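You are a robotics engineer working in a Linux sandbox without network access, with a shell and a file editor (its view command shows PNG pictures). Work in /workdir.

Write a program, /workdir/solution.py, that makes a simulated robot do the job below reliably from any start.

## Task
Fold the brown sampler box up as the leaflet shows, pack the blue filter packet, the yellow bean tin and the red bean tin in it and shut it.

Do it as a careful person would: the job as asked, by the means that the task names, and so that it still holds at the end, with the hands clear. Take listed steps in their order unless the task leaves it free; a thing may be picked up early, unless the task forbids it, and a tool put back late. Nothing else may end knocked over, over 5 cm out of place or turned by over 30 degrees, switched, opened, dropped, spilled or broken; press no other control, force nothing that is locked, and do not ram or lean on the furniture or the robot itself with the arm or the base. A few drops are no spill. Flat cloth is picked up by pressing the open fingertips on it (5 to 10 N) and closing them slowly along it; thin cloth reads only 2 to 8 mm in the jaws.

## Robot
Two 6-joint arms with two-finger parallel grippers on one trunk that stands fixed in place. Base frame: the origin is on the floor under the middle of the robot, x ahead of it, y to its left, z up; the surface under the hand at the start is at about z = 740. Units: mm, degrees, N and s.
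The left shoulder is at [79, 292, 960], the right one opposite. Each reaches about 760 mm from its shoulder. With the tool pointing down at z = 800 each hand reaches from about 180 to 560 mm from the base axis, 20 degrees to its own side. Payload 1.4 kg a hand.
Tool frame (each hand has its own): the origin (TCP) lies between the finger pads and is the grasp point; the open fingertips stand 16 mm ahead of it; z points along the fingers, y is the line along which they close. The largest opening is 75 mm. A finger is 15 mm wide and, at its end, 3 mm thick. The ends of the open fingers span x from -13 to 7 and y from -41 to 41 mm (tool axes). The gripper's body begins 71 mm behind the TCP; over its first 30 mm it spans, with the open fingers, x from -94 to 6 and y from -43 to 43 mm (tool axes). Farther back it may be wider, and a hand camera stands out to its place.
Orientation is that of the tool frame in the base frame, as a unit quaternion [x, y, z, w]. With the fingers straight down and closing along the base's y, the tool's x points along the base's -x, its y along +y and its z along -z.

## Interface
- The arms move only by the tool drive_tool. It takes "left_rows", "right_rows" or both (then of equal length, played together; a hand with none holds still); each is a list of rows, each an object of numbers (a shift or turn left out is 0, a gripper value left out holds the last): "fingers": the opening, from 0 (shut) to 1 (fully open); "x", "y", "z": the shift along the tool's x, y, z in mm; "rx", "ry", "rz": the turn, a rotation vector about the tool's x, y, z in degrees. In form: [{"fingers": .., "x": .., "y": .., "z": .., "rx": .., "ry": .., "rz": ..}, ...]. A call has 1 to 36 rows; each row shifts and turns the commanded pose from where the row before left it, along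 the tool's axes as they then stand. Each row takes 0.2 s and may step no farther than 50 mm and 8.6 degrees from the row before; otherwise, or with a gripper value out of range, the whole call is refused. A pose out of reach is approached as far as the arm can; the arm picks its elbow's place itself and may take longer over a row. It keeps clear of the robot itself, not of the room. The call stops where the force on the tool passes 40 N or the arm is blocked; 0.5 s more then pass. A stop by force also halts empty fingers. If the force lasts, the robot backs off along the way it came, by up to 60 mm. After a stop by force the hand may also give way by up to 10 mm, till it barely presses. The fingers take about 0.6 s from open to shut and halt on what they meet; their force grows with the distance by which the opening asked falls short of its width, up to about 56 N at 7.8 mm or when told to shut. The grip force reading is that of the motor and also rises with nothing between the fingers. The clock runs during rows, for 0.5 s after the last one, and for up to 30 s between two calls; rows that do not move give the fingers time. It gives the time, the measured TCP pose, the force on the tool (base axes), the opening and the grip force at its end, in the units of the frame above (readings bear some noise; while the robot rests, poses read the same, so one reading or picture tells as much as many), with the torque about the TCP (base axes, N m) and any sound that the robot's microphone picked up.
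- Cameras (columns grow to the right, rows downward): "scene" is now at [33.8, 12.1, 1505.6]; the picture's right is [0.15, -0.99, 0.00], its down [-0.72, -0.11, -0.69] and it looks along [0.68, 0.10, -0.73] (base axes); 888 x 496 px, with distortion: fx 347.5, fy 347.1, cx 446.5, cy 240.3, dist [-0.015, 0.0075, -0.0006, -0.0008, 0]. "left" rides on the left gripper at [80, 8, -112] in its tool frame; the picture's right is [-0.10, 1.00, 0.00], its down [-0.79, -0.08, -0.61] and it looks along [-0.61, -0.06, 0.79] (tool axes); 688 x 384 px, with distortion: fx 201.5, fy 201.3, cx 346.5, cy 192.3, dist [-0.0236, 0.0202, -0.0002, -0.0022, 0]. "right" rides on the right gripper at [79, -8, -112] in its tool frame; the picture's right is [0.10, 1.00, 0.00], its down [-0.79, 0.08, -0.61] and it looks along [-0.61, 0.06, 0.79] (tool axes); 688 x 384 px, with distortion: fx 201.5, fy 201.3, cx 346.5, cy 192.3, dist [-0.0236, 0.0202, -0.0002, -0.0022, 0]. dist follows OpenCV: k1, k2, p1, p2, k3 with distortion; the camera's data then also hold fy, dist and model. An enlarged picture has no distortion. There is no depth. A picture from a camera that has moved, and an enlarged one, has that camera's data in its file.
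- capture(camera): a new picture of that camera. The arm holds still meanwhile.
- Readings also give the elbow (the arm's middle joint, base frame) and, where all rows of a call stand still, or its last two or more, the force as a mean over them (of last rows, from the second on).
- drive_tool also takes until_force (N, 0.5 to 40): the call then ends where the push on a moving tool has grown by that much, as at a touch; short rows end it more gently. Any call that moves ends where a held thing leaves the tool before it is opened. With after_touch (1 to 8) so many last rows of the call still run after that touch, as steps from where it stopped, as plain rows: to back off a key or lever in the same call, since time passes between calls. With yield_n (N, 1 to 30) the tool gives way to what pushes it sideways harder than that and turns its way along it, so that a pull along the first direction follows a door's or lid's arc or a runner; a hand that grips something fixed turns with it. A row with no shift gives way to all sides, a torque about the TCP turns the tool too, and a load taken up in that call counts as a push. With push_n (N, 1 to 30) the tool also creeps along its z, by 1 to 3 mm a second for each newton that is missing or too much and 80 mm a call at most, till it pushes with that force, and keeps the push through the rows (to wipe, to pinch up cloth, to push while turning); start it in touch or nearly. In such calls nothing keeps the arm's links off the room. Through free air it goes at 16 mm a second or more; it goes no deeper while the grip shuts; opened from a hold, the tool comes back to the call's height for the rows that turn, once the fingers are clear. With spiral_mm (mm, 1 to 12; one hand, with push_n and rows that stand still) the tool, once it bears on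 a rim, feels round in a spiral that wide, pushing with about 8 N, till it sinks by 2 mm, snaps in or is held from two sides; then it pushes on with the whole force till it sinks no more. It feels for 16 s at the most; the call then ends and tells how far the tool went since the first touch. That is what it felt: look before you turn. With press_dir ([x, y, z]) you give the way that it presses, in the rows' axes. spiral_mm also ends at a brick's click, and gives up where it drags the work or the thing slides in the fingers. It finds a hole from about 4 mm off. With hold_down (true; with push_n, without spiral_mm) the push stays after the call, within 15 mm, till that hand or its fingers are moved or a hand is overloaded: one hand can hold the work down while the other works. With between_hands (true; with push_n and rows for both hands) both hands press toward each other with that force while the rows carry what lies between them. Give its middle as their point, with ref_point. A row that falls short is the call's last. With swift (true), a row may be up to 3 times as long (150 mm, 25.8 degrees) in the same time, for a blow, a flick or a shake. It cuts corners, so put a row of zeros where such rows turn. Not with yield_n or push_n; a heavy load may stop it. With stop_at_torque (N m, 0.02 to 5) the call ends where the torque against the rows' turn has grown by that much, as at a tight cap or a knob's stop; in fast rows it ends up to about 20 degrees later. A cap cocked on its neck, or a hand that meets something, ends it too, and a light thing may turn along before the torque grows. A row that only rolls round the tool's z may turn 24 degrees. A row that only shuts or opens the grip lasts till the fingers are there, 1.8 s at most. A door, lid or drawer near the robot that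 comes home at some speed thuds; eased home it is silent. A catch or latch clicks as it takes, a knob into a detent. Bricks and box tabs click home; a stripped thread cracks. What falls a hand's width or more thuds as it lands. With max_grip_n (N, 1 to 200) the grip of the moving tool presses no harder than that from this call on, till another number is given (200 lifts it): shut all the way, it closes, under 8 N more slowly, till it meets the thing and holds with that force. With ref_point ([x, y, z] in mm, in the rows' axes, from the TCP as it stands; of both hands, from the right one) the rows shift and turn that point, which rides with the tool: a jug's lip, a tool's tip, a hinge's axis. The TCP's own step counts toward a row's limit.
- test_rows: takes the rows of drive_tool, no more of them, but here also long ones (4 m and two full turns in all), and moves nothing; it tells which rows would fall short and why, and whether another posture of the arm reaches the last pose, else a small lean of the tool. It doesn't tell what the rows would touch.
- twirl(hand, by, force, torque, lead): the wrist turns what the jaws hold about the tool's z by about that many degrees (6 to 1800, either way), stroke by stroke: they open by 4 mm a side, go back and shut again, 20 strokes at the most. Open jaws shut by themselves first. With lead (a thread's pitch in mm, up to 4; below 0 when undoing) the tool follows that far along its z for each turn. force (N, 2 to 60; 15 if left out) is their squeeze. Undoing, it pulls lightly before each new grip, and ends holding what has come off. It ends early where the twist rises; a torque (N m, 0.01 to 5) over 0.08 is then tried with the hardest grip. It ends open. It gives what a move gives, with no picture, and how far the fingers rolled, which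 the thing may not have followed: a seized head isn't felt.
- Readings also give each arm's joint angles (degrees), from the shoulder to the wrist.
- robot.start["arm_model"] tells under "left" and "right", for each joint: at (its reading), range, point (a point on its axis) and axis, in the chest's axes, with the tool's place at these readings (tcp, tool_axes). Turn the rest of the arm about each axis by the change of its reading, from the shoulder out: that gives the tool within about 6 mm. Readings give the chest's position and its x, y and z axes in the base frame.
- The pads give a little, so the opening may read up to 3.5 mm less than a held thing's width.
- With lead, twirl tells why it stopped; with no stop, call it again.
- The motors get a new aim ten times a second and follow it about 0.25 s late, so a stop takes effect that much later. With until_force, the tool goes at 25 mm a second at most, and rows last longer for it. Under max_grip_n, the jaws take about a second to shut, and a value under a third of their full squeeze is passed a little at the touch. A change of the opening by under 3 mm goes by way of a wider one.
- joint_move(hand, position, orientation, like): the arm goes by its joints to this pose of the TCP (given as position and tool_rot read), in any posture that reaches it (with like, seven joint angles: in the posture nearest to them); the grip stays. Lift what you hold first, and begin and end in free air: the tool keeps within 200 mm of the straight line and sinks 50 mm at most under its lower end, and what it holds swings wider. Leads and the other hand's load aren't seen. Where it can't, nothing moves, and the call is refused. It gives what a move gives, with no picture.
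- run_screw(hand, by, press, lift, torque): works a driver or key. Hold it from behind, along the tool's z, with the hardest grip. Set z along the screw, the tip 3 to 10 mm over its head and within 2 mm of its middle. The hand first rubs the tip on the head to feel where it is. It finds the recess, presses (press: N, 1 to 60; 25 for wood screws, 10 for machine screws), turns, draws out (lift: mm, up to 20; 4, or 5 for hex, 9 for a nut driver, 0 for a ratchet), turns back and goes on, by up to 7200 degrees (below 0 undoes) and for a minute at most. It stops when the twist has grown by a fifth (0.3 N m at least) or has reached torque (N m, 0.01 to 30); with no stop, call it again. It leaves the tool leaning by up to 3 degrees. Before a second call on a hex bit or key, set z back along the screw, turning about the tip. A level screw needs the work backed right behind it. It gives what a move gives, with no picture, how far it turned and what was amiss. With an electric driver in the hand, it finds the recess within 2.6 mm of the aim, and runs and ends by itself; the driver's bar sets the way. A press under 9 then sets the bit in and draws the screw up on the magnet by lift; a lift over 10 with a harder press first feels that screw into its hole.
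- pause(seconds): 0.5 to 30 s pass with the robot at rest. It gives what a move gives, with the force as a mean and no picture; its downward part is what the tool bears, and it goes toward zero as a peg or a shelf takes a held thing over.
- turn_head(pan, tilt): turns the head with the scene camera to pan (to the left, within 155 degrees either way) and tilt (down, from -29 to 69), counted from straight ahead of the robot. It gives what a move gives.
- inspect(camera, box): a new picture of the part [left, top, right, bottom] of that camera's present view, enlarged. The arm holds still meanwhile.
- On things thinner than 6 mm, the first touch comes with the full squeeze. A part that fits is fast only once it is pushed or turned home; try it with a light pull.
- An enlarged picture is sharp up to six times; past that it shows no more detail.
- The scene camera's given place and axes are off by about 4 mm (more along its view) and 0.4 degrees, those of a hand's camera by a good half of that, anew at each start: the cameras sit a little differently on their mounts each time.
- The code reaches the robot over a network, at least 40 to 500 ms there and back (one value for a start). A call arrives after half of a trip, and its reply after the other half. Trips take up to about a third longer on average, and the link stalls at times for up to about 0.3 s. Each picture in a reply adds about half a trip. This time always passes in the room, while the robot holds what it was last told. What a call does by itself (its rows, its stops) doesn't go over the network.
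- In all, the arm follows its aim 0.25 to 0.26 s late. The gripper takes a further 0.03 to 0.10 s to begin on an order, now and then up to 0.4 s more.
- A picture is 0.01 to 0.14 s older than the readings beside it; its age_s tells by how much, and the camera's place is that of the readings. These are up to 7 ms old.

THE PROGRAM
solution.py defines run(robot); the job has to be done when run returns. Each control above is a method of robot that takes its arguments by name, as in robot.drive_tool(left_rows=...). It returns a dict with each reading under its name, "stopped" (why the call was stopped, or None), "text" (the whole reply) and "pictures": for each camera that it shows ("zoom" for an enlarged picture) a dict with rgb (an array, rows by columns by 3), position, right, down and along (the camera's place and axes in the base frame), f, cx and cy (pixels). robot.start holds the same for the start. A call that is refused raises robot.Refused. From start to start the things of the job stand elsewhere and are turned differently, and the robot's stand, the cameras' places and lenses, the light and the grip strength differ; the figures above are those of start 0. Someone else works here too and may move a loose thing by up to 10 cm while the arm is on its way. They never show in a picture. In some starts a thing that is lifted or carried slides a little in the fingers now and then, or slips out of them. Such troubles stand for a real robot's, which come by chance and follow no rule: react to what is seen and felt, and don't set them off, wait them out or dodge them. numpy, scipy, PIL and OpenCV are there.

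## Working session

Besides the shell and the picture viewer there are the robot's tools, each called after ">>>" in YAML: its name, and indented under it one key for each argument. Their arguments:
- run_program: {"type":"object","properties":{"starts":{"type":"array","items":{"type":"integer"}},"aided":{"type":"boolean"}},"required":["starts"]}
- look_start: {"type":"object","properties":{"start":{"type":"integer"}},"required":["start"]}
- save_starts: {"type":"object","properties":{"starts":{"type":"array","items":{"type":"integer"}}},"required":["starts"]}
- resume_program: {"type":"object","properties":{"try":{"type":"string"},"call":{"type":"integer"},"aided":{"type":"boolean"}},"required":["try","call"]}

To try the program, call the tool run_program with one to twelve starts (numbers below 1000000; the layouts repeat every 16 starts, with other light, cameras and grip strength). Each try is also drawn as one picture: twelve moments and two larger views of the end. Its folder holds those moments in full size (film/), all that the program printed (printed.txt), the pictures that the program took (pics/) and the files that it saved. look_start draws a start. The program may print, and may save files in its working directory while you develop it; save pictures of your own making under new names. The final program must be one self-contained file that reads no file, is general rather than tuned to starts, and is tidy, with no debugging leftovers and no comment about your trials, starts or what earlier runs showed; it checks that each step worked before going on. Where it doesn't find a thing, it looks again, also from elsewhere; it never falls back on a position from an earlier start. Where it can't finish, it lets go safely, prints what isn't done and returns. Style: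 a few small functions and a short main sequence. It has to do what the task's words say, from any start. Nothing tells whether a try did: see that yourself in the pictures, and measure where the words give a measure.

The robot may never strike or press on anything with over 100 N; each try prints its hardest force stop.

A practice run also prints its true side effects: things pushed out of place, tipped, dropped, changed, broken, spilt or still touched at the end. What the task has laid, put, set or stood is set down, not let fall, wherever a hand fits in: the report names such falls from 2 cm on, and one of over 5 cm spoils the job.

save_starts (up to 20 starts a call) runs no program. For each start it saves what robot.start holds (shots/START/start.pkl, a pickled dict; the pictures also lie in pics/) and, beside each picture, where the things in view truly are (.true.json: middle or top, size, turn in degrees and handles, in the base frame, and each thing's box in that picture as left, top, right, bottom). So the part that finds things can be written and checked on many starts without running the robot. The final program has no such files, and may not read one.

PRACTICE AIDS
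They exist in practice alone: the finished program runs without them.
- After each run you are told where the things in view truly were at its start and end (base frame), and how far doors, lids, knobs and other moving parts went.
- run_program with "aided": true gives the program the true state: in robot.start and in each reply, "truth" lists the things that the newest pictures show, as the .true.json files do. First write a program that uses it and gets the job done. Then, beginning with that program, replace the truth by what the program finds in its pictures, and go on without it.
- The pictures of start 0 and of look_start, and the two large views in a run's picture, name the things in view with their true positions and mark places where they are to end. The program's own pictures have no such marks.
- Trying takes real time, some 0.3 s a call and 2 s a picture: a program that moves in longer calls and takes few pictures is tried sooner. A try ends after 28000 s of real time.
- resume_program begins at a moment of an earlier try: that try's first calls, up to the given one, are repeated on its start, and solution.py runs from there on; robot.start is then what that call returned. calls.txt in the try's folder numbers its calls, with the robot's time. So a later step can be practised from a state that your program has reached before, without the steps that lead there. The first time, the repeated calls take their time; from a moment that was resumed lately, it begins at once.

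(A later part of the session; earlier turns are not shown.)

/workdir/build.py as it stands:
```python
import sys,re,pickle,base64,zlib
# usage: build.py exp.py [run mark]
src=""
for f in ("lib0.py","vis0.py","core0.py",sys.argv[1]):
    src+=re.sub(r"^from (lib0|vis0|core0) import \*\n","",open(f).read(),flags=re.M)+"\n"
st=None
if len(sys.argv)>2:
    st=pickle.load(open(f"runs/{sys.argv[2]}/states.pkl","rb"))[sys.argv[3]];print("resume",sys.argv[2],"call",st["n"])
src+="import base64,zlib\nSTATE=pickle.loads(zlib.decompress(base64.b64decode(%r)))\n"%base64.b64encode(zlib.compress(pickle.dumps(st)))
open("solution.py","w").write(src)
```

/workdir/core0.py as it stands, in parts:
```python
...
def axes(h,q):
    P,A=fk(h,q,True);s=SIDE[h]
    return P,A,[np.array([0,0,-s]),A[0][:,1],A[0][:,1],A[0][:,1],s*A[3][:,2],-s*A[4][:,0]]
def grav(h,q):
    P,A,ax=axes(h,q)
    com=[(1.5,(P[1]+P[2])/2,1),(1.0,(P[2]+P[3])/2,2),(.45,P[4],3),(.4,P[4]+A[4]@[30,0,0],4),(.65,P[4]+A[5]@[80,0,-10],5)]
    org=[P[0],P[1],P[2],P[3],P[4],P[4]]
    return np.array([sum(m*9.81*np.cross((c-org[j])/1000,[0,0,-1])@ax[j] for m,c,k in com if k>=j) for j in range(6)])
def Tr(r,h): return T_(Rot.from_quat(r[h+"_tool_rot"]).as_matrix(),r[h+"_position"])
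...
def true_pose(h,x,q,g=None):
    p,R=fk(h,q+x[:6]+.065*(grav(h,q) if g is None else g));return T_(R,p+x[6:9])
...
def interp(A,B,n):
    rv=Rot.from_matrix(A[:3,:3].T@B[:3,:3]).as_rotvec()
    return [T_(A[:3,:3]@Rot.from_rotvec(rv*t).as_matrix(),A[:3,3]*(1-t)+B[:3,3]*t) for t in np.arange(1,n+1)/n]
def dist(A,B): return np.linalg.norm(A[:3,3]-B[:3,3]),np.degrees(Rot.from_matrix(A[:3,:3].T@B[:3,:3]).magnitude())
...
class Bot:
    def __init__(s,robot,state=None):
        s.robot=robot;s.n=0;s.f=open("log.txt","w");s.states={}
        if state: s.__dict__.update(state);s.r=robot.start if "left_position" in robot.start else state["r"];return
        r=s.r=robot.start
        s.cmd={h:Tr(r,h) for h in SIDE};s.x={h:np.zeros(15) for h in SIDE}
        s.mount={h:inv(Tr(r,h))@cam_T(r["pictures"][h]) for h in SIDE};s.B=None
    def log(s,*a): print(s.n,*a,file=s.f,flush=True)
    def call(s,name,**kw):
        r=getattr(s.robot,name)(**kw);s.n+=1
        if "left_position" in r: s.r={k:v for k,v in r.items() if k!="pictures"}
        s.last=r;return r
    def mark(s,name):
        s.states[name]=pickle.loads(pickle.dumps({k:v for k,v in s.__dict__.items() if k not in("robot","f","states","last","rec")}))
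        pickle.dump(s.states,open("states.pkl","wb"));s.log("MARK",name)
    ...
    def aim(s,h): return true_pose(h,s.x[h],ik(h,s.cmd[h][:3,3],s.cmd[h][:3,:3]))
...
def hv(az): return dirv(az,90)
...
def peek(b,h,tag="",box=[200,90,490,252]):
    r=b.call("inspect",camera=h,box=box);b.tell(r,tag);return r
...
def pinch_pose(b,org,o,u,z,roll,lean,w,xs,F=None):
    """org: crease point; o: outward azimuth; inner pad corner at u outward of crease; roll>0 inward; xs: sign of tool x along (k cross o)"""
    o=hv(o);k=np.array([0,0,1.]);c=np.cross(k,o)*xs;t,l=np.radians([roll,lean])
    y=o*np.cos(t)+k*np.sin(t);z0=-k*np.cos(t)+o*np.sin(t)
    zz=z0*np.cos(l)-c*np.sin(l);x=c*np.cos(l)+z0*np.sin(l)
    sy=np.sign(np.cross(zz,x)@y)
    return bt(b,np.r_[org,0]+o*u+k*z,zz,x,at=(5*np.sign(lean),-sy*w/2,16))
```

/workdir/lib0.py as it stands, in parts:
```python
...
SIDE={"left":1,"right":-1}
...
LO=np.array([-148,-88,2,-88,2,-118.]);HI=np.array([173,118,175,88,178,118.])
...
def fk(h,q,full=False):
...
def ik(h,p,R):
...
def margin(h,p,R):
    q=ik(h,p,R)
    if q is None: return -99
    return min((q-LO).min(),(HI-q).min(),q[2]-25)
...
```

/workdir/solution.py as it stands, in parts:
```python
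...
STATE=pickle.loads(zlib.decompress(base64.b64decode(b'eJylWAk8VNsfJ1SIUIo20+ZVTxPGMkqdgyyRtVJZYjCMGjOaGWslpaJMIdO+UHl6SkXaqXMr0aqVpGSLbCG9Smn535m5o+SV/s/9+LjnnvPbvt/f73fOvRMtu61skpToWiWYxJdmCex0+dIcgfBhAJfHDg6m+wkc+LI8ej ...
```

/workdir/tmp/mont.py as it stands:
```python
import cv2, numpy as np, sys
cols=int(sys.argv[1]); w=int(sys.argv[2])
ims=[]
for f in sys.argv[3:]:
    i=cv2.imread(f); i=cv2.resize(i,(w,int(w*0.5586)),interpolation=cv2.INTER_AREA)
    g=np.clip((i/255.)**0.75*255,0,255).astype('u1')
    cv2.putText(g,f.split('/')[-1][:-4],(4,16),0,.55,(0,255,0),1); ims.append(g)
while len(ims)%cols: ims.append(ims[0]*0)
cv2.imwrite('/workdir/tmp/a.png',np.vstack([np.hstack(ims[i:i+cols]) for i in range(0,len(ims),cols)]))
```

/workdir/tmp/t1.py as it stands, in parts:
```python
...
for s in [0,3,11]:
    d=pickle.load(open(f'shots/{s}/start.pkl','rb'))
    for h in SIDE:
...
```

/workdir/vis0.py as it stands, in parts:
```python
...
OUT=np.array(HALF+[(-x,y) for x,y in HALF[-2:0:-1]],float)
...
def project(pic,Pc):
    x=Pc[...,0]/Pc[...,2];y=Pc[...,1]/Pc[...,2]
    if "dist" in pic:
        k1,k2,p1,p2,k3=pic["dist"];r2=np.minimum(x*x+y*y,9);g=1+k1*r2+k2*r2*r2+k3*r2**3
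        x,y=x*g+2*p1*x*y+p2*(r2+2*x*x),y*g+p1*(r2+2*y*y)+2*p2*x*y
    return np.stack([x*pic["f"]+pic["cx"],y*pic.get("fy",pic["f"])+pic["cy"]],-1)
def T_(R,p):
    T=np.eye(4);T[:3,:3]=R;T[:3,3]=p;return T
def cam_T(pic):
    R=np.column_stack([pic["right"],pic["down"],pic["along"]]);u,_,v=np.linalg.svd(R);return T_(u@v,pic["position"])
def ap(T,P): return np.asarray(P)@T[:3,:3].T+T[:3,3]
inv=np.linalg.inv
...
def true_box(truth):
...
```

View /workdir/tmp/a.png

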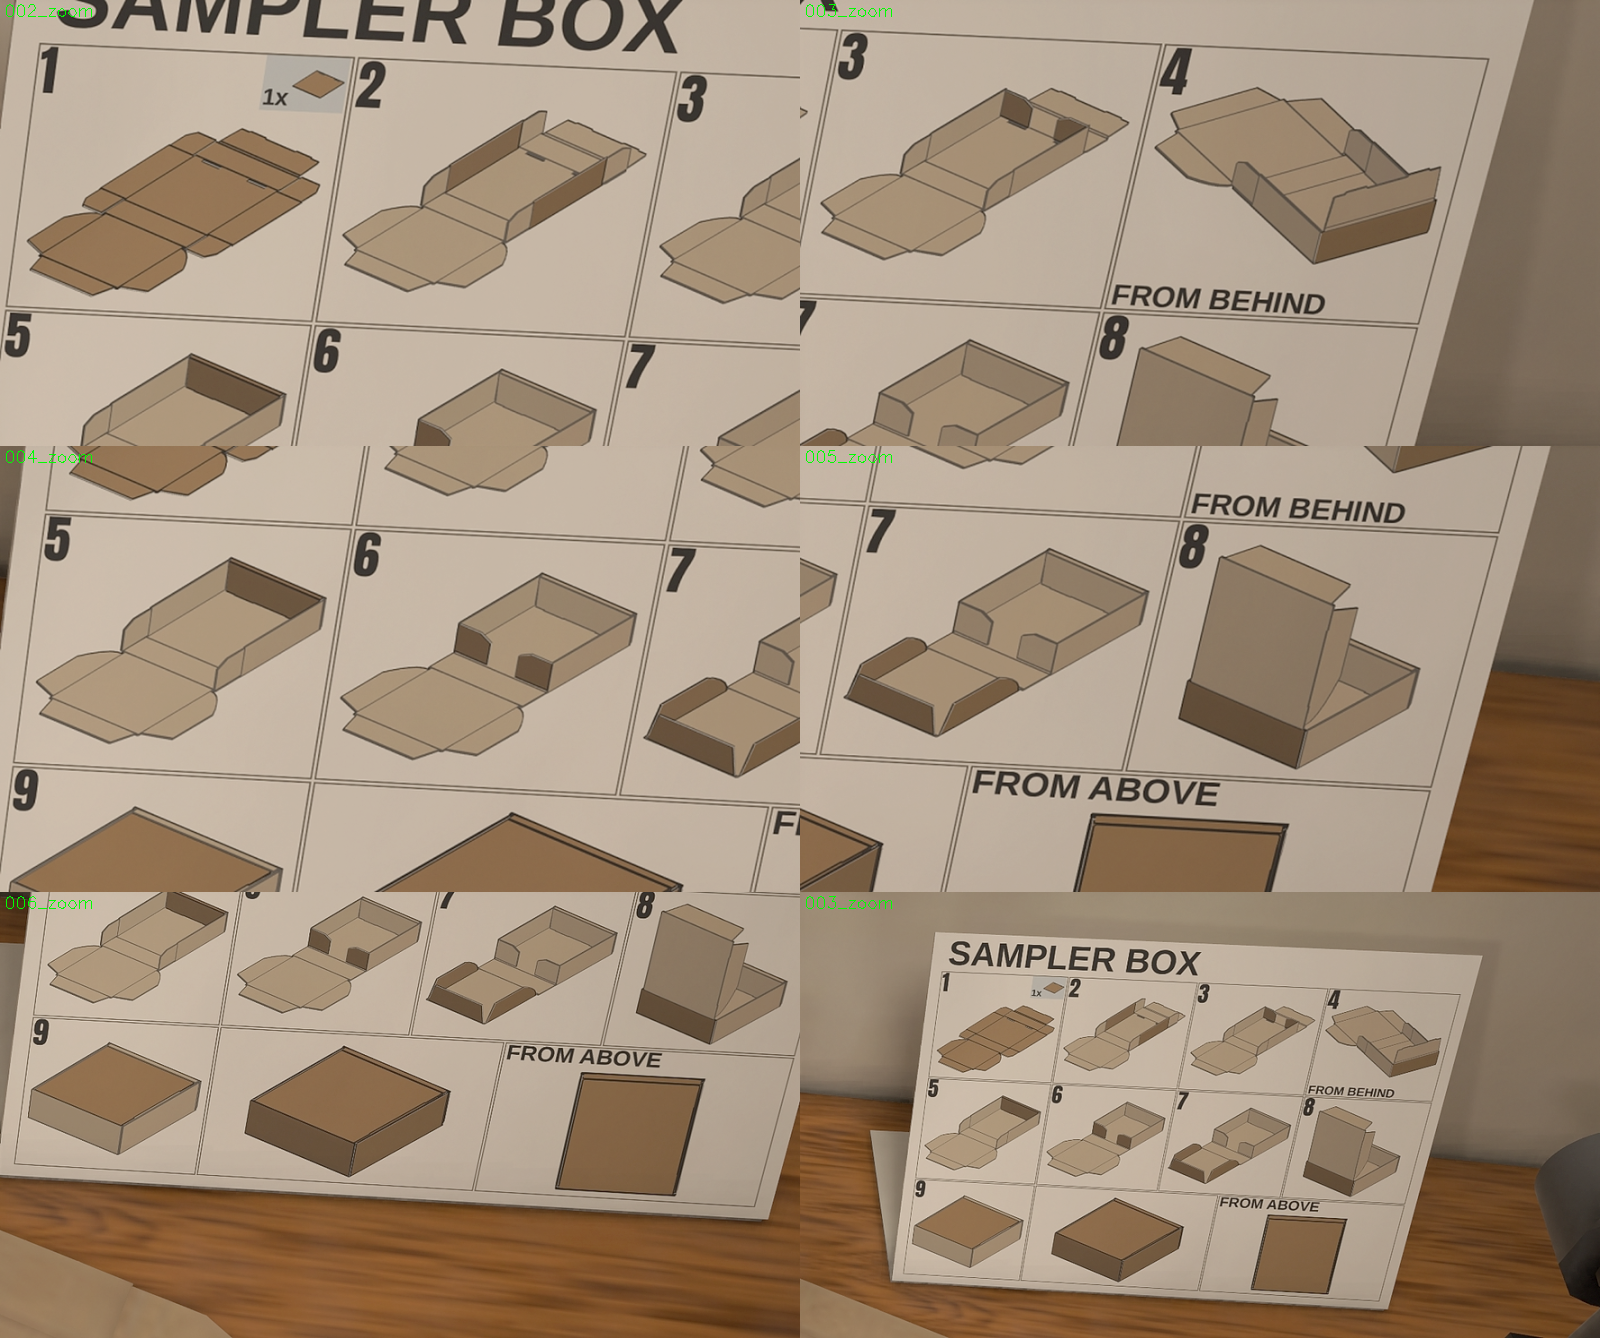

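```bash
cd /workdir; ls tmp; cat > tmp/top.py <<'E'
import sys;sys.path.insert(0,'/workdir')
from vis0 import *
import glob
ims=[]
for s in [0,1,2,3,4,5,6,8,9,10,11,12,13,14,15]:
    st=pickle.load(open(f'shots/{s}/start.pkl','rb'));pic=st['pictures']['scene']
    tr=json.load(open(f'shots/{s}/pics/000_scene.true.json'))
    tr=tr if isinstance(tr,list) else tr['things']
    k=3
    X,Y=np.meshgrid(np.arange(900,0,-k),np.arange(600,-800,-k),indexing='ij')
    uv=project(pic,ap(inv(cam_T(pic)),np.stack([X,Y,X*0+740],-1))).astype('f4')
    im=cv2.remap(pic['rgb'][...,::-1],uv[...,0],uv[...,1],cv2.INTER_LINEAR)
    im=np.clip((im/255.)**.7*255,0,255).astype('u1').copy()
    px=lambda P:np.stack([(600-P[...,1])/k,(900-P[...,0])/k],-1).round().astype(int)
    B=true_box(tr)
    cv2.polylines(im,[px(ap(B,np.c_[OUT,OUT[:,0]*0]))],True,(255,255,0),1)
    for t in tr:
        if 'box' not in t['name']: cv2.circle(im,tuple(px(np.array(t['centre']))),9,(255,0,255),1)
    for y in (300,-300): cv2.circle(im,tuple(px(np.array([60,y]))),530//k,(0,255,0),1)
    for x in (200,400): cv2.line(im,(0,(900-x)//k),(500,(900-x)//k),(255,255,255),1)
    cv2.line(im,(600//k,0),(600//k,300),(255,255,255),1)
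    cv2.putText(im,str(s),(5,20),0,.7,(0,255,0),2);ims.append(im)
ims.append(ims[0]*0)
cv2.imwrite('tmp/a.png',np.vstack([np.hstack(ims[i:i+4]) for i in range(0,16,4)]))
E
python3 tmp/top.py
```

```text
005_start0.pkl
005_start4.pkl
a.png
b.png
fit0.png
fit1.png
fit10.png
fit11.png
fit12.png
fit13.png
fit14.png
fit15.png
fit16.png
fit17.png
fit18.png
fit19.png
fit2.png
fit20.png
fit21.png
fit22.png
fit23.png
fit24.png
fit25.png
fit26.png
fit27.png
fit28.png
fit29.png
fit3.png
fit30.png
fit31.png
fit32.png
fit33.png
fit34.png
fit35.png
fit36.png
fit37.png
fit38.png
fit39.png
fit4.png
fit40.png
fit5.png
fit6.png
fit7.png
fit8.png
fit9.png
geo.py
kin0.py
mont.py
mosaic_raw.png
t1.py
t2.py
t3.py
t4.py
```

View /workdir/tmp/a.png

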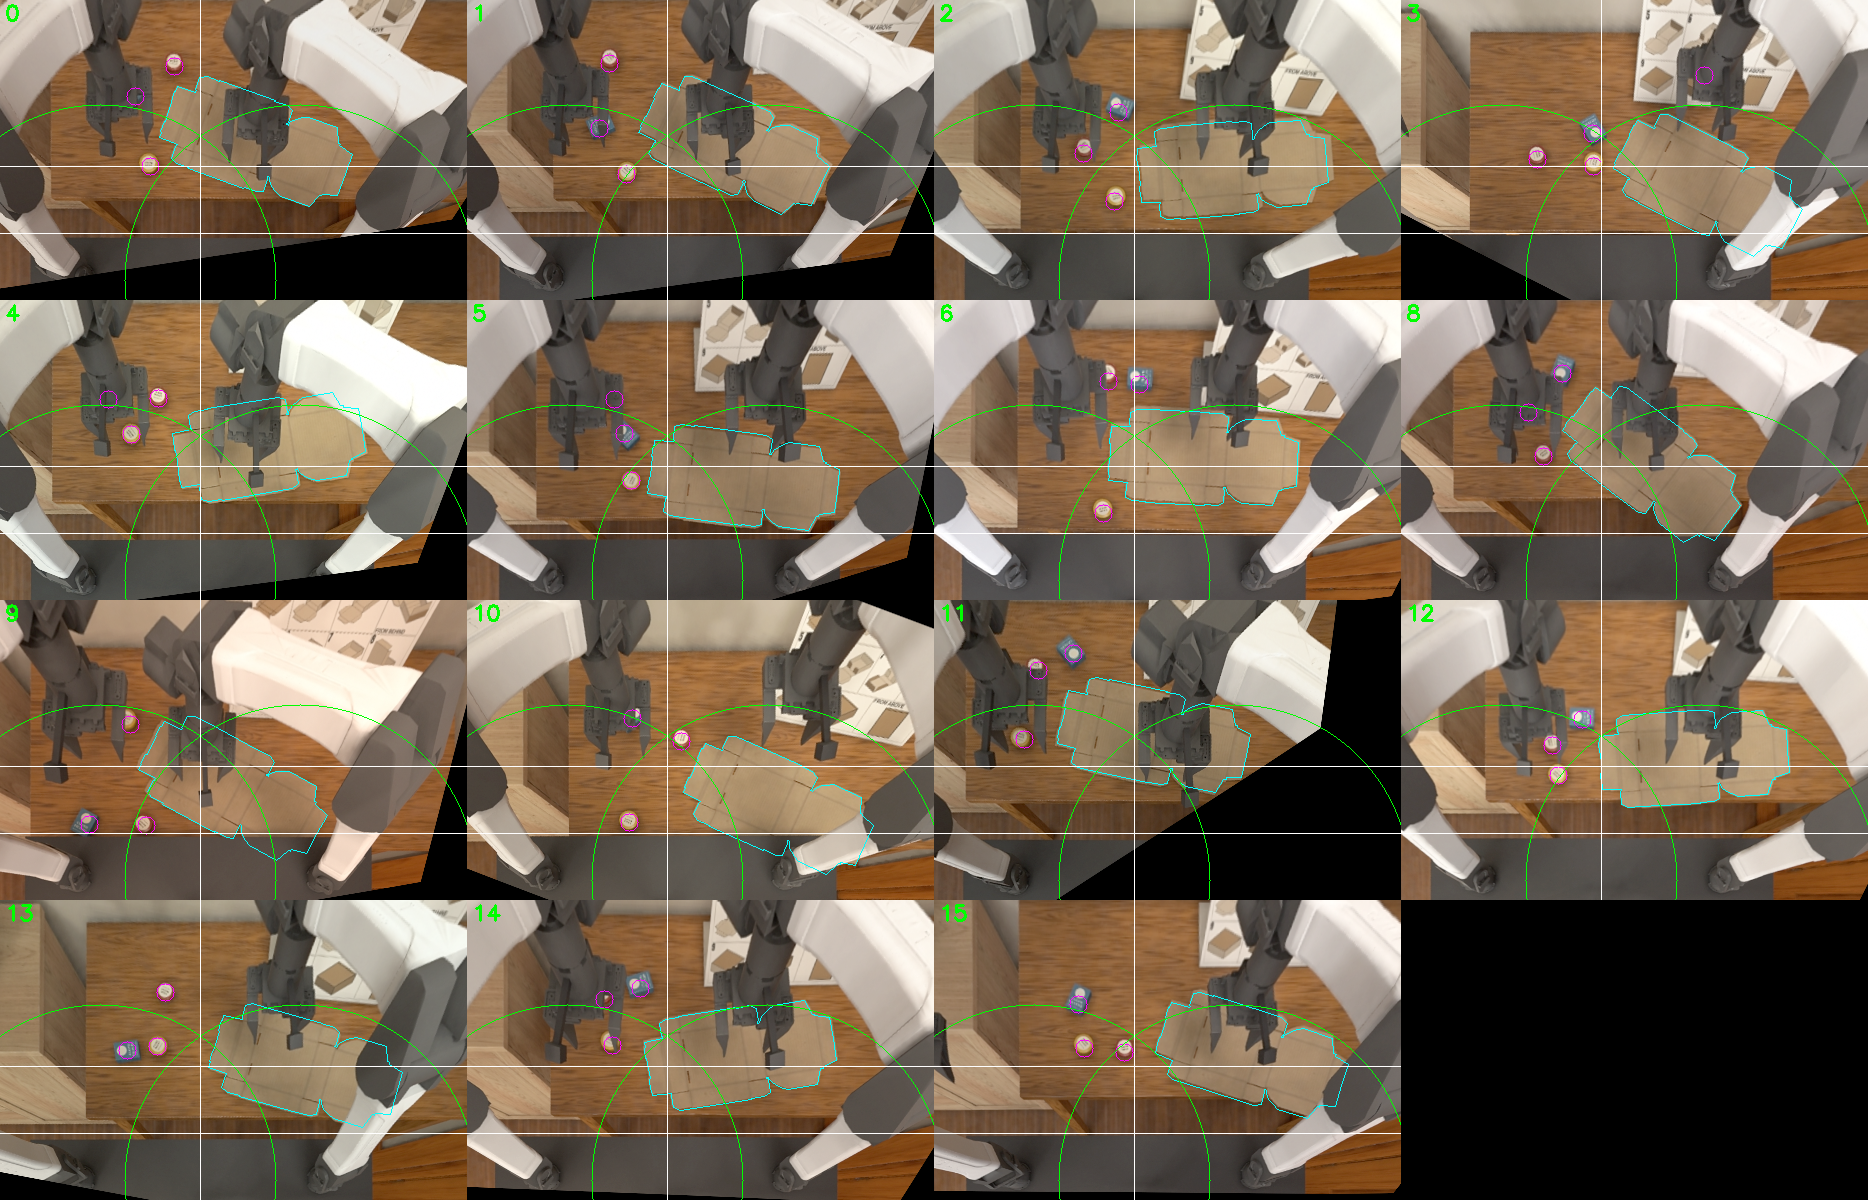

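```bash
cd /workdir; ls runs/*/rec.pkl; cat > tmp/k.py <<'E'
import sys;sys.path.insert(0,'/workdir')
from core0 import *
np.set_printoptions(precision=2)
rec=pickle.load(open(sys.argv[1],'rb'));h='right'
def jac(h,q):
    P,A,ax=axes(h,q);org=[P[0],P[1],P[2],P[3],P[4],P[4]]
    return np.array([np.r_[np.cross(a,(P[5]-o)/1000),a] for a,o in zip(ax,org)]).T
for cmd,r in rec:
    T=Tr(r,h);q=ik(h,T[:3,3],T[:3,:3]);qc=ik(h,cmd[h][:3,3],cmd[h][:3,:3])
    tau=jac(h,q).T@np.r_[r[h+'_ft_force'],r[h+'_torque']]
    print(q-qc,tau,np.array(r[h+'_ft_force']),tau/np.radians(q-qc))
E
python3 tmp/k.py runs/012_start6/rec.pkl; cat runs/012_start6/log.txt
```

```text
runs/012_start6/rec.pkl
[-0.22 -0.3   0.35  0.18  0.14  0.29] [ 0.16 -0.1   0.22  0.27 -0.11  0.12] [-1.2  0.   1.1] [-41.21  19.45  35.92  87.65 -45.14  23.22]
[-0.02 -0.17 -0.08  0.3   0.18  0.43] [ 0.2  -0.06  0.31  0.24 -0.1   0.04] [-1.2 -0.1  1. ] [-539.77   19.28 -215.78   45.32  -31.02    5.77]
[-0.17 -0.16  0.07  0.17  0.14  0.37] [ 0.18  0.16  0.71  0.44 -0.07  0.07] [-1.9 -0.6  0.8] [-60.94 -58.34 589.16 152.11 -30.76  11.66]
[-0.06 -0.57 -0.09  0.89 -0.06  0.31] [-0.19 -2.87 -0.54  0.67 -0.25  0.14] [-2.7 -3.  13.6] [183.49 287.86 331.96  43.37 256.31  25.22]
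[-0.27 -1.05 -0.15  1.56 -0.44  0.14] [-0.19 -6.15 -2.51  0.3  -0.37  0.03] [-3.  -3.5 25.2] [ 40.21 335.78 931.47  10.99  48.45  12.49]
[-0.25 -1.04 -0.29  2.15 -0.55  0.26] [-0.54 -7.06 -2.38  0.68 -0.25  0.01] [-3.8 -5.8 30.1] [125.44 389.79 477.79  18.08  25.57   1.09]
[-0.38 -1.19 -0.28  2.27 -0.72  0.07] [-0.29 -7.15 -2.29  0.48 -0.24  0.05] [-5.4 -5.2 29.5] [ 44.15 343.37 463.41  12.16  19.47  40.38]
[-0.17 -1.28 -0.32  0.51  0.84  0.08] [-0.46 -6.24 -2.8   0.02 -0.    0.07] [-2.6 -2.9 21.9] [156.72 280.07 494.71   2.    -0.1   50.2 ]
[-0.41 -0.98 -0.37 -1.74  1.66 -0.41] [-1.14 -5.16 -3.2  -0.28  0.11 -0.04] [ 2.4 -2.4 15.4] [157.91 301.23 496.72   9.3    3.83   4.95]
[-0.04 -0.28  0.09 -0.42  0.2   0.07] [ 0.25  0.12  0.83  0.62 -0.02  0.08] [-2.4 -0.8  1.2] [-321.52  -25.79  548.64  -86.09   -7.08   66.37]
[ 0.02 -0.21  0.35 -0.46  0.32  0.14] [ 0.65  0.24  1.24  0.95 -0.17  0.17] [-4.1 -0.3  1.7] [1577.08  -64.25  205.25 -119.39  -30.36   67.95]
[-0.08 -0.42  0.54 -0.62  0.45  0.3 ] [ 0.44  0.27  1.02  0.79 -0.02  0.14] [-3.5 -0.6  1.3] [-307.99  -37.21  108.56  -72.84   -2.19   26.31]
[-0.08 -0.73  0.13  5.67 -2.21  1.52] [ 0.18 -3.16 -0.74  1.46 -0.67  0.27] [-0.2  0.5 10.5] [-132.7   248.83 -316.53   14.72   17.43   10.12]
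49  right tip [-112.4    1.8   60.2] err [-1.3 -2.7 -0.1] F [-1.2 -0.1  1.1] w 75.1  
50  right tip [-111.1    3.9    6.2] err [-0.  -0.6  0.8] F [-1.2 -0.2  1. ] w 75.1  
51  right tip [-111.1    3.     2.8] err [-0.  -1.4  0.4] F [-1.9 -0.7  0.8] w 75.1  
52  right tip [-112.1    3.8    1.9] err [-1.  -0.7  2.5] F [-2.5 -3.1 13.6] w 75.0  
53  right tip [-112.6    3.6    1.2] err [-1.3 -1.   4.7] F [-2.8 -3.7 25.2] w 75.0  
54  right tip [-114.2    3.1   -1.9] err [-2.9 -1.4  4.7] F [-3.5 -6.  30.1] w 75.0  
55    SEE   | [-0.2  0.4  1. ] 0 0
55 MARK down
56  right tip [-113.9    2.9   -1.2] err [-2.6 -1.6  5.5] F [-5.1 -5.5 29.5] w 73.3  
56 grip 6.3
57    SEE   | [-1.2  0.4  1. ] 0 0
57 MARK edge
58 t5 right tip [-104.4    4.2    3.7] err [ 5.9 -0.3  6.8] F [-2.4 -3.  21.9] w 55.2  
58 grip 0.0
59    SEE   | [-1.2  0.4  1. ] 0 0
60 t15 right tip [-93.    4.8   4.5] err [15.6  0.3  4.1] F [ 2.5 -2.3 15.4] w 21.4  
60 grip 0.5
61    SEE   | [-4.3  2.2  1. ] 0 0
62 t25 right tip [-105.3    4.7    4.5] err [2.1 0.1 0.6] F [-2.4 -0.9  1.2] w 0.0  
62 grip 30.7
63    SEE   | [-24.6   6.    2. ] 2 0
64 t35 right tip [-104.6    3.8    6.3] err [ 0.2 -0.7 -0.6] F [-4.1 -0.5  1.7] w 0.0  
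64 grip 31.4
65    SEE   | [-24.6   6.    1. ] 2 0
66 t45 right tip [-100.8    3.     9. ] err [ 0.6 -1.5 -0.3] F [-3.5 -0.8  1.3] w 0.0  
66 grip 30.9
67    SEE   | [-24.6   6.    1. ] 2 0
67 MARK rolled
68  right tip [-117.7    4.6   31.8] err [-15.4  -0.1  21.4] F [-0.2  0.5 10.5] w 74.1  
69    SEE   | [-24.6   6.    1. ] 2 0
```

```bash
cd /workdir; cat >> core0.py <<'E'

STIFF=np.array([350,350,400,15,15,12.])
def jac(h,q):
    P,A,ax=axes(h,q);org=[P[0],P[1],P[2],P[3],P[4],P[4]]
    return np.array([np.r_[np.cross(a,(P[5]-o)/1000),a] for a,o in zip(ax,org)]).T
class W:
    """waypoint: true pose, force put on the world (base axes) at tool point, opening in mm"""
    def __init__(s,T,F=(0,0,0),at=(0,0,16),w=None):
        s.T=T;s.w=w;F=np.array(F,float);s.F=F if len(F)==6 else np.r_[F,np.cross(T[:3,:3]@at,F)/1000]
def command(h,x,T,F):
    q=ik(h,T[:3,3]-x[6:9],T[:3,:3])
    if q is None: raise ValueError("out of reach %s %s"%(h,T[:3,3]))
    tau=jac(h,q).T@F
    q=q-x[:6]-.065*(grav(h,q)-tau)+np.degrees(tau/STIFF)
    p,R=fk(h,q);return T_(R,p),q
def go(s,step=30,turn=8,tag="",quiet=False,**kw):
    rows={};s.goal=getattr(s,"goal",{})
    for h in SIDE:
        way=kw.pop(h,None)
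        if way is None: continue
        if not isinstance(way,list): way=[way]
        A=s.goal.get(h) or W(s.aim(h));rr=[];worst=99
        for Bp in way:
            if isinstance(Bp,np.ndarray): Bp=W(Bp)
            if not isinstance(Bp,W): Bp=W(A.T,A.F,w=Bp)
            d,a=dist(A.T,Bp.T);n=int(max(1,np.ceil(d/step),np.ceil(a/turn),np.abs(A.F-Bp.F)[:3].max()/5));k=len(rr)
            for i,T in enumerate(interp(A.T,Bp.T,n)):
                C,q=command(h,s.x[h],T,A.F+(Bp.F-A.F)*(i+1)/n);worst=min(worst,(q-LO).min(),(HI-q).min());d,a=dist(s.cmd[h],C)
                for C in interp(s.cmd[h],C,int(max(d/49,a/8.5))+1):
                    D=inv(s.cmd[h])@C;s.cmd[h]=C
                    rr.append(dict(zip(("x","y","z","rx","ry","rz"),map(float,np.r_[D[:3,3],np.degrees(Rot.from_matrix(D[:3,:3]).as_rotvec())]))))
            if Bp.w is not None: rr[k]["fingers"]=float(np.clip(Bp.w/75,0,1))
            A=Bp
        if worst<1: s.log("LIMIT",h,worst)
        rows[h]=rr;s.goal[h]=A
    n=max(map(len,rows.values()))
    for h in rows: rows[h]+=[{}]*(n-len(rows[h]))
    for i in range(0,n,36):
        r=s.call("drive_tool",**{h+"_rows":v[i:i+36] for h,v in rows.items()},**kw)
        odd=[l for l in r["text"].split("\n") if not l.startswith(("t:","left_","right_","chest","head pan","left joints allow","right joints allow"))]
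        if odd: s.log("   TEXT",odd)
        if r["stopped"]:
            for h in rows: s.cmd[h]=Tr(r,h);s.goal[h]=W(s.now(h))
            break
    for h in rows:
        T=s.now(h);Bi=inv(s.B);G=s.goal[h].T
        if not quiet: s.log(tag,h[0],"tip",ap(Bi@T,[0,0,16]),"err",Bi[:3,:3]@(ap(T,[0,0,16])-ap(G,[0,0,16])),"%.1f"%dist(T,G)[1],"F",Bi[:3,:3]@r[h+"_ft_force"],"w",r[h+"_grip_width"],"g",r[h+"_grip_force"],r["stopped"] or "")
    s.rec=getattr(s,"rec",[])+[(dict(s.cmd),{k:v for k,v in s.r.items() if k not in("text","truth")})];pickle.dump(s.rec,open("rec.pkl","wb"))
    return r
def now(s,h):
    T=Tr(s.r,h);q=ik(h,T[:3,3],T[:3,:3]);g=getattr(s,"goal",{}).get(h)
    return true_pose(h,s.x[h],q,grav(h,q)-(jac(h,q).T@g.F if g else 0))
Bot.go=go;Bot.now=now
def pinch(b,org,o,u,z,roll,lean,w,xs,press=0,cmd=None):
    T=pinch_pose(b,org,o,u,z,roll,lean,w,xs);p=ap(inv(T)@b.B,np.r_[org,0]+hv(o)*u+[0,0,z])
    return W(T,(0,0,-press),p,cmd)
E
cat > tmp/reach.py <<'E'
import sys;sys.path.insert(0,'/workdir')
from core0 import *
class b: pass
for c in ((429,-128),(390,-120)):
  b.B=T_(np.eye(3),[c[0],c[1],740])
  for name,org,o in (("near",(-86.5,0),180),("far",(86.5,0),0),("nwing",(-82,-245),180),("fwing",(82,-245),0),("flap",(0,-316.5),-90)):
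    for xs in (1,-1):
      for lean in (-30,-15,0,15,30):
        m=[margin("right",T[:3,3],T[:3,:3]) for T in [pinch_pose(b,org,o,-10,3,r,lean,60,xs) for r in (0,15,30,45,60)]]
        if min(m[:2])>0: print(c,name,xs,lean,np.round(m))
E
python3 tmp/reach.py
```

```text
(429, -128) near 1 -30 [ 29.  14.  -3. -30. -99.]
(429, -128) near 1 -15 [ 45.  27.   7. -17. -99.]
(429, -128) near 1 0 [ 58.  38.  17.  -7. -99.]
(429, -128) near 1 15 [ 49.  47.  25.   1. -99.]
(429, -128) near 1 30 [ 40.  53.  33.   9. -18.]
(429, -128) near -1 -30 [16. 18. 20. 16. -5.]
(429, -128) near -1 -15 [  9.  12.  15.   8. -15.]
(429, -128) near -1 0 [  2.   6.  11.  -0. -26.]
(429, -128) far 1 -30 [21. 21. 22. 22. 24.]
(429, -128) far 1 -15 [17. 17. 17. 18. 20.]
(429, -128) far 1 0 [13. 12. 12. 13. 16.]
(429, -128) far 1 15 [7. 5. 4. 5. 9.]
(429, -128) far -1 0 [14. 50. 54. 52. 42.]
(429, -128) far -1 15 [31. 49. 49. 47. 29.]
(429, -128) far -1 30 [42. 45. 45. 43. 21.]
(429, -128) nwing 1 -30 [ 41.  39.  27.   8. -11.]
(429, -128) nwing 1 -15 [ 31.  30.  26.   5. -16.]
(429, -128) nwing 1 0 [ 22.  23.  23.   1. -22.]
(429, -128) nwing 1 15 [ 12.  15.  18.  -3. -27.]
(429, -128) nwing 1 30 [  0.   6.  11.  -8. -33.]
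(429, -128) nwing -1 -30 [ 45.  29.  12.  -7. -29.]
(429, -128) nwing -1 -15 [ 53.  36.  17.  -4. -28.]
(429, -128) nwing -1 0 [ 45.  42.  21.  -1. -27.]
(429, -128) nwing -1 15 [ 41.  41.  23.   1. -24.]
(429, -128) nwing -1 30 [ 34.  33.  25.   3. -20.]
(429, -128) fwing 1 -30 [10. 40. 48. 41. 34.]
(429, -128) fwing 1 -15 [25. 49. 49. 48. 39.]
(429, -128) fwing 1 0 [33. 43. 43. 42. 28.]
(429, -128) fwing 1 15 [37. 38. 38. 37. 21.]
(429, -128) fwing 1 30 [31. 32. 32. 31. 19.]
(429, -128) fwing -1 -30 [35. 36. 36. 35. 29.]
(429, -128) fwing -1 -15 [29. 30. 30. 29. 22.]
(429, -128) fwing -1 0 [24. 24. 24. 24. 21.]
(429, -128) fwing -1 15 [19. 18. 18. 18. 20.]
(429, -128) fwing -1 30 [11.  9.  8.  9. 11.]
(429, -128) flap -1 -15 [17. 24. 27. 25. 15.]
(429, -128) flap -1 0 [42. 49. 54. 43. 28.]
(429, -128) flap -1 15 [64. 65. 60. 46. 30.]
(429, -128) flap -1 30 [54. 47. 42. 40. 38.]
(390, -120) near 1 -30 [ 31.  18.   3. -16. -99.]
(390, -120) near 1 -15 [ 47.  31.  13.  -6. -35.]
(390, -120) near 1 0 [ 52.  42.  23.   2. -23.]
(390, -120) near 1 15 [ 41.  53.  32.  10. -15.]
(390, -120) near 1 30 [32. 48. 41. 18. -6.]
(390, -120) near -1 -30 [12. 14. 17. 20.  4.]
(390, -120) near -1 -15 [ 4.  8. 12. 16. -5.]
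(390, -120) far 1 -30 [20. 19. 20. 21. 15.]
(390, -120) far 1 -15 [15. 15. 15. 16. 17.]
(390, -120) far 1 0 [11.  9.  9. 10. 14.]
(390, -120) far 1 15 [5. 2. 1. 1. 5.]
(390, -120) far -1 -15 [15. 43. 58. 48. 38.]
(390, -120) far -1 0 [31. 57. 58. 54. 39.]
(390, -120) far -1 15 [43. 52. 52. 45. 25.]
(390, -120) far -1 30 [47. 48. 47. 39. 14.]
(390, -120) nwing 1 -30 [33. 42. 32. 15. -2.]
(390, -120) nwing 1 -15 [30. 32. 31. 12. -6.]
(390, -120) nwing 1 0 [ 23.  24.  25.   9. -10.]
(390, -120) nwing 1 15 [ 12.  15.  18.   5. -14.]
(390, -120) nwing -1 -30 [ 49.  34.  18.   2. -15.]
(390, -120) nwing -1 -15 [ 43.  42.  24.   5. -14.]
(390, -120) nwing -1 0 [ 36.  47.  27.   8. -13.]
(390, -120) nwing -1 15 [ 31.  41.  30.   9. -11.]
(390, -120) nwing -1 30 [29. 32. 30. 11. -9.]
(390, -120) fwing 1 -30 [25. 48. 48. 40. 32.]
(390, -120) fwing 1 -15 [35. 50. 50. 46. 33.]
(390, -120) fwing 1 0 [42. 43. 44. 37. 20.]
(390, -120) fwing 1 15 [37. 38. 38. 32. 12.]
(390, -120) fwing 1 30 [30. 31. 31. 31. 11.]
(390, -120) fwing -1 -30 [37. 38. 38. 37. 23.]
(390, -120) fwing -1 -15 [31. 31. 31. 31. 15.]
(390, -120) fwing -1 0 [25. 25. 25. 25. 12.]
(390, -120) fwing -1 15 [19. 18. 18. 18. 18.]
(390, -120) fwing -1 30 [11.  9.  7.  7. 10.]
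(390, -120) flap -1 -30 [  1.   7.   8.   3. -10.]
(390, -120) flap -1 -15 [27. 33. 35. 33. 23.]
(390, -120) flap -1 0 [48. 56. 58. 43. 28.]
(390, -120) flap -1 15 [61. 54. 49. 46. 30.]
(390, -120) flap -1 30 [44. 37. 32. 30. 30.]
```

```bash
cd /workdir; cat > e4.py <<'E'
def run(robot):
    b=Bot(robot,STATE)
    P=lambda z,t,w,press=0,cmd=None,u=-13:pinch(b,(-86.5,0),180,u,z,t,0,w+6,1,press,cmd)
    S=lambda:peek(b,"right")
    b.go(right=[P(60,-2.5,68,cmd=68),P(8,-2.5,68)])
    b.go(right=P(2,-2.5,68,8),step=5)
    b.go(right=P(2,-2.5,63,8,cmd=61))
    b.go(right=P(2,-2.5,63,22));S()
    b.mark("down")
    b.go(right=54,max_grip_n=10.);S()
    for t in (8,18,28,38):
        b.go(right=P(2,t,63-t/20,22),turn=2,tag="t%d"%t);S()
    b.mark("rolled")
    b.go(right=P(2,38,61,10))
    b.go(right=P(2,38,75,10,cmd=75));S()
    b.go(right=P(2,0,75,10));S()
    b.mark("open")
E
python3 build.py e4.py 006_start6 cal
```

```text
resume 006_start6 call 48
```

>>> resume_program:
  try: "006_start6"
  call: 48
  aided: true

```text
start 6: the program crashed; ended at 85 s after 5 calls; force stops 0; side effects: sampler is still touched; picture: runs/013_start6/film.png
truly, at the start (base frame, mm): brown sampler box middle [429.0, -128.0, 741.0], turned 177.0 degrees; blue filter packet middle [647.0, -15.0, 749.0], turned -3.0 degrees; brown sampler box inside top [429.0, -130.0, 743.0], turned 177.0 degrees; yellow bean tin middle [262.0, 92.0, 750.0], turned 103.0 degrees; red bean tin middle [657.0, 79.0, 750.0], turned -140.0 degrees; brown sampler box right side middle [316.0, -122.0, 741.0], turned to 0.0 degrees (shut 90.0, open 0.0); brown sampler box right back ear middle [310.0, -239.0, 741.0], turned to 0.0 degrees (shut 90.0, open 0.0); brown sampler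 box back wall middle [423.0, -246.0, 741.0], turned to -0.0 degrees (shut 90.0, open 0.0); brown sampler box right front ear middle [323.0, -5.0, 741.0], turned to -0.0 degrees (shut 90.0, open 0.0); brown sampler box front wall middle [436.0, -10.0, 741.0], turned to -0.0 degrees (shut 90.0, open 0.0); brown sampler box left side middle [542.0, -135.0, 741.0], turned to 0.0 degrees (shut 90.0, open 0.0); brown sampler box left back ear middle [535.0, -252.0, 741.0], turned to 0.0 degrees (shut 90.0, open 0.0); brown sampler box right lid wing middle [313.0, -357.0, 741.0], turned to 0.0 degrees (shut 90.0, open 0.0); brown sampler box inner wall middle [439.0, 49.0, 741.0], turned to -0.0 degrees (shut 90.0, open 0.0); brown sampler box wall top middle [438.0, 20.0, 741.0], turned to -0.0 degrees (shut 90.0, open 0.0); brown sampler box lid middle [416.0, -359.0, 741.0], turned to 0.0 degrees (shut 90.0, open 0.0)
truly, at the end (base frame, mm): brown sampler box middle [428.0, -128.0, 741.0], turned 177.0 degrees; blue filter packet middle [647.0, -15.0, 749.0], turned -3.0 degrees; brown sampler box inside top [428.0, -130.0, 743.0], turned 177.0 degrees; yellow bean tin middle [262.0, 92.0, 750.0], turned 103.0 degrees; red bean tin middle [657.0, 79.0, 750.0], turned -140.0 degrees; brown sampler box right side middle [315.0, -122.0, 741.0], turned to 0.1 degrees (shut 90.0, open 0.0); brown sampler box right back ear middle [309.0, -239.0, 741.0], turned to 0.1 degrees (shut 90.0, open 0.0); brown sampler box right front ear middle [322.0, -5.0, 742.0], turned to 0.0 degrees (shut 90.0, open 0.0); brown sampler box back wall middle [422.0, -246.0, 741.0], turned to 0.1 degrees (shut 90.0, open 0.0); brown sampler box front wall middle [435.0, -10.0, 742.0], turned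 to 0.0 degrees (shut 90.0, open 0.0); brown sampler box wall top middle [436.0, 20.0, 742.0], turned to -0.0 degrees (shut 90.0, open 0.0); brown sampler box inner wall middle [438.0, 49.0, 742.0], turned to -0.0 degrees (shut 90.0, open 0.0); brown sampler box left side middle [541.0, -134.0, 742.0], turned to -0.0 degrees (shut 90.0, open 0.0); brown sampler box right lid wing middle [313.0, -357.0, 742.0], turned to 0.0 degrees (shut 90.0, open 0.0); brown sampler box left back ear middle [535.0, -252.0, 742.0], turned to 0.0 degrees (shut 90.0, open 0.0); brown sampler box left front ear middle [548.0, -17.0, 742.0], turned to -0.0 degrees (shut 90.0, open 0.0)
truly, parts that move: brown sampler box right side turns from 90 (shut) to 0 (open) degrees: 0 at the start, 0 to 0.1 on the way, 0.1 at the end; brown sampler box right back ear turns from 90 (shut) to 0 (open) degrees: 0 at the start, 0 to 0.1 on the way, 0.1 at the end; brown sampler box back wall turns from 90 (shut) to 0 (open) degrees: -0 at the start, -0 to 0.1 on the way, 0.1 at the end; brown sampler box right front ear turns from 90 (shut) to 0 (open) degrees: -0 at the start, -0 to -0 on the way, 0 at the end; brown sampler box front wall turns from 90 (shut) to 0 (open) degrees: -0 at the start, -0 to -0 on the way, 0 at the end; brown sampler box left side turns from 90 (shut) to 0 (open) degrees: 0 at the start, 0 to 0 on the way, -0 at the end; brown sampler box left back ear turns from 90 (shut) to 0 (open) degrees: 0 at the start, 0 to 0 on the way, 0 at the end; brown sampler box right lid wing turns from 90 (shut) to 0 (open) degrees: 0 at the start, 0 to 0 on the way, 0 at the end
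Traceback (most recent call last):
  File "solution.py", line 318, in run
    b.mark("down")
    ~~~~~~^^^^^^^^
  File "solution.py", line 177, in mark
    s.states[name]=pickle.loads(pickle.dumps({k:v for k,v in s.__dict__.items() if k not in("robot","f","states","last","rec")}))
                                ~~~~~~~~~~~~^^^^^^^^^^^^^^^^^^^^^^^^^^^^^^^^^^^^^^^^^^^^^^^^^^^^^^^^^^^^^^^^^^^^^^^^^^^^^^^^^^^^
_pickle.PicklingError: Can't pickle <class '<run_path>.W'>: import of module '<run_path>' failed
```

```bash
cd /workdir; d=$(ls -d runs/* | tail -1); cat $d/log.txt; python3 tmp/mont.py 3 500 $d/pics/*zoom.png
```

```text
49  r tip [-111.     0.6    8.3] err [-0.6  0.6  1.9] 0.3 F [-0.3  0.8  1.3] w 68.3 g 0.0 
50  r tip [-114.7    1.5    1.2] err [-4.2  1.5  0.8] 1.3 F [-2.6 -1.2 11. ] w 68.0 g 0.1 
51  r tip [-112.     1.3    1. ] err [-4.   1.3  0.6] 1.0 F [-2.5 -0.2  7.4] w 60.8 g 0.1 
52  r tip [-112.7    1.6    0.7] err [-4.7  1.6  0.2] 1.2 F [-2.6  0.8 28.9] w 60.8 g 0.1 
53    SEE   | [-1.2  0.4  1. ] 0 0
```

```bash
cd /workdir; python3 - <<'E'
s=open('core0.py').read()
a=s.index('class W:');b=s.index('def command')
s=s[:a]+'''from types import SimpleNamespace
def W(T,F=(0,0,0),at=(0,0,16),w=None):
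    F=np.array(F,float);return SimpleNamespace(T=T,w=w,F=F if len(F)==6 else np.r_[F,np.cross(T[:3,:3]@at,F)/1000])
'''+s[b:]
s=s.replace("isinstance(Bp,W)","isinstance(Bp,SimpleNamespace)")
open('core0.py','w').write(s)
E
sed -i 's/cmd=61/cmd=57/' e4.py; python3 build.py e4.py 006_start6 cal
```

```text
resume 006_start6 call 48
```

>>> resume_program:
  try: "006_start6"
  call: 48
  aided: true

```text
start 6: the program ran to its end; ended at 100 s after 20 calls; force stops 0; side effects: sampler is still touched; picture: runs/014_start6/film.png
truly, at the start (base frame, mm): brown sampler box middle [429.0, -128.0, 741.0], turned 177.0 degrees; blue filter packet middle [647.0, -15.0, 749.0], turned -3.0 degrees; brown sampler box inside top [429.0, -130.0, 743.0], turned 177.0 degrees; yellow bean tin middle [262.0, 92.0, 750.0], turned 103.0 degrees; red bean tin middle [657.0, 79.0, 750.0], turned -140.0 degrees; brown sampler box right side middle [316.0, -122.0, 741.0], turned to 0.0 degrees (shut 90.0, open 0.0); brown sampler box right back ear middle [310.0, -239.0, 741.0], turned to 0.0 degrees (shut 90.0, open 0.0); brown sampler box back wall middle [423.0, -246.0, 741.0], turned to -0.0 degrees (shut 90.0, open 0.0); brown sampler box right front ear middle [323.0, -5.0, 741.0], turned to -0.0 degrees (shut 90.0, open 0.0); brown sampler box front wall middle [436.0, -10.0, 741.0], turned to -0.0 degrees (shut 90.0, open 0.0); brown sampler box left side middle [542.0, -135.0, 741.0], turned to 0.0 degrees (shut 90.0, open 0.0); brown sampler box left back ear middle [535.0, -252.0, 741.0], turned to 0.0 degrees (shut 90.0, open 0.0); brown sampler box right lid wing middle [313.0, -357.0, 741.0], turned to 0.0 degrees (shut 90.0, open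 0.0); brown sampler box inner wall middle [439.0, 49.0, 741.0], turned to -0.0 degrees (shut 90.0, open 0.0); brown sampler box wall top middle [438.0, 20.0, 741.0], turned to -0.0 degrees (shut 90.0, open 0.0); brown sampler box lid middle [416.0, -359.0, 741.0], turned to 0.0 degrees (shut 90.0, open 0.0)
truly, at the end (base frame, mm): brown sampler box middle [428.0, -128.0, 741.0], turned 177.0 degrees; blue filter packet middle [647.0, -15.0, 749.0], turned -3.0 degrees; brown sampler box inside top [428.0, -130.0, 743.0], turned 177.0 degrees; yellow bean tin middle [262.0, 92.0, 750.0], turned 103.0 degrees; red bean tin middle [657.0, 79.0, 750.0], turned -140.0 degrees; brown sampler box right side middle [315.0, -122.0, 742.0], turned to 0.1 degrees (shut 90.0, open 0.0); brown sampler box right back ear middle [309.0, -239.0, 742.0], turned to 0.1 degrees (shut 90.0, open 0.0); brown sampler box right front ear middle [321.0, -5.0, 742.0], turned to 0.0 degrees (shut 90.0, open 0.0); brown sampler box back wall middle [421.0, -246.0, 742.0], turned to 0.1 degrees (shut 90.0, open 0.0); brown sampler box front wall middle [434.0, -10.0, 742.0], turned to 0.0 degrees (shut 90.0, open 0.0); brown sampler box wall top middle [436.0, 20.0, 742.0], turned to -0.0 degrees (shut 90.0, open 0.0); brown sampler box inner wall middle [437.0, 49.0, 742.0], turned to -0.0 degrees (shut 90.0, open 0.0); brown sampler box left side middle [541.0, -134.0, 742.0], turned to -0.0 degrees (shut 90.0, open 0.0); brown sampler box right lid wing middle [313.0, -357.0, 742.0], turned to 0.0 degrees (shut 90.0, open 0.0); brown sampler box lid middle [415.0, -359.0, 742.0], turned to -0.1 degrees (shut 90.0, open 0.0); brown sampler box left back ear middle [534.0, -251.0, 742.0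], turned to 0.1 degrees (shut 90.0, open 0.0)
truly, parts that move: brown sampler box right side turns from 90 (shut) to 0 (open) degrees: 0 at the start, 0 to 11.1 on the way, 0.1 at the end; brown sampler box right back ear turns from 90 (shut) to 0 (open) degrees: 0 at the start, 0 to 0.1 on the way, 0.1 at the end; brown sampler box back wall turns from 90 (shut) to 0 (open) degrees: -0 at the start, -0 to 0.1 on the way, 0.1 at the end; brown sampler box right front ear turns from 90 (shut) to 0 (open) degrees: -0 at the start, -0 to -0 on the way, 0 at the end; brown sampler box front wall turns from 90 (shut) to 0 (open) degrees: -0 at the start, -0 to -0 on the way, 0 at the end; brown sampler box left side turns from 90 (shut) to 0 (open) degrees: 0 at the start, 0 to 0 on the way, -0 at the end; brown sampler box left back ear turns from 90 (shut) to 0 (open) degrees: 0 at the start, 0 to 0.1 on the way, 0.1 at the end; brown sampler box right lid wing turns from 90 (shut) to 0 (open) degrees: 0 at the start, 0 to 0 on the way, 0 at the end
```

```bash
cd /workdir; d=$(ls -d runs/* | tail -1); cat $d/log.txt; python3 tmp/mont.py 3 500 $d/pics/*zoom.png
```

```text
49  r tip [-110.1    0.5    8.6] err [0.3 0.5 2.2] 0.3 F [-0.6  0.9  1.3] w 68.3 g 0.0 
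50  r tip [-114.7    1.1    1.3] err [-4.2  1.1  0.9] 1.3 F [-2.8 -1.1  9.7] w 67.9 g 0.1 
51  r tip [-111.     1.     0.8] err [-3.   1.   0.4] 0.7 F [-2.1 -0.   8.3] w 56.8 g 0.1 
52  r tip [-111.8    1.3    0.6] err [-3.8  1.3  0.1] 0.9 F [-1.6  0.  28.1] w 57.1 g 0.0 
53    SEE   | [-1.2  0.4  1. ] 0 0
53 MARK down
54  r tip [-111.9    0.8    0.6] err [-4.   0.8  0.1] 1.1 F [-0.6  2.2 25. ] w 56.3 g 13.0 
55    SEE   | [-1.2  0.4  1. ] 0 0
56 t8 r tip [-108.9    1.7    6.3] err [-1.5  1.7 -0.5] 0.3 F [-2.   3.2 22.1] w 56.0 g 10.9 
57    SEE  rs=11 | [-1.2  0.4  1. ] 0 0
58 t18 r tip [-106.4    1.7   11. ] err [-0.5  1.7 -1.5] 0.4 F [-0.7 -0.3 20.6] w 53.6 g 0.0 
59    SEE   | [-1.2  0.4  1. ] 0 0
60 t28 r tip [-103.6    1.5   15.4] err [-0.3  1.5 -2.4] 0.5 F [ 1.2  2.5 20.7] w 52.9 g 0.0 
61    SEE   | [-1.2  0.4  1. ] 0 0
62 t38 r tip [-100.1    1.3   19.5] err [-0.1  1.3 -3.1] 0.4 F [-4.4 -0.4 16.5] w 52.7 g 0.1 
63    SEE   | [-1.2  0.4  1. ] 0 0
63 MARK rolled
64  r tip [-101.9    1.2   20.1] err [-2.   1.2 -2.5] 0.5 F [1.9 2.  6.6] w 53.4 g 0.0 
65  r tip [-109.7    1.5   26.8] err [-4.2  1.5 -0.2] 1.6 F [2.  2.4 8.8] w 74.6 g 0.0 
66    SEE   | [-1.2  0.4  1. ] 0 0
67  r tip [-119.6    1.2    2.8] err [-5.6  1.2  0.8] 1.5 F [-1.8  3.  15.1] w 74.8 g 0.2 
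68    SEE   | [-1.2  0.4  1. ] 0 0
68 MARK open
```

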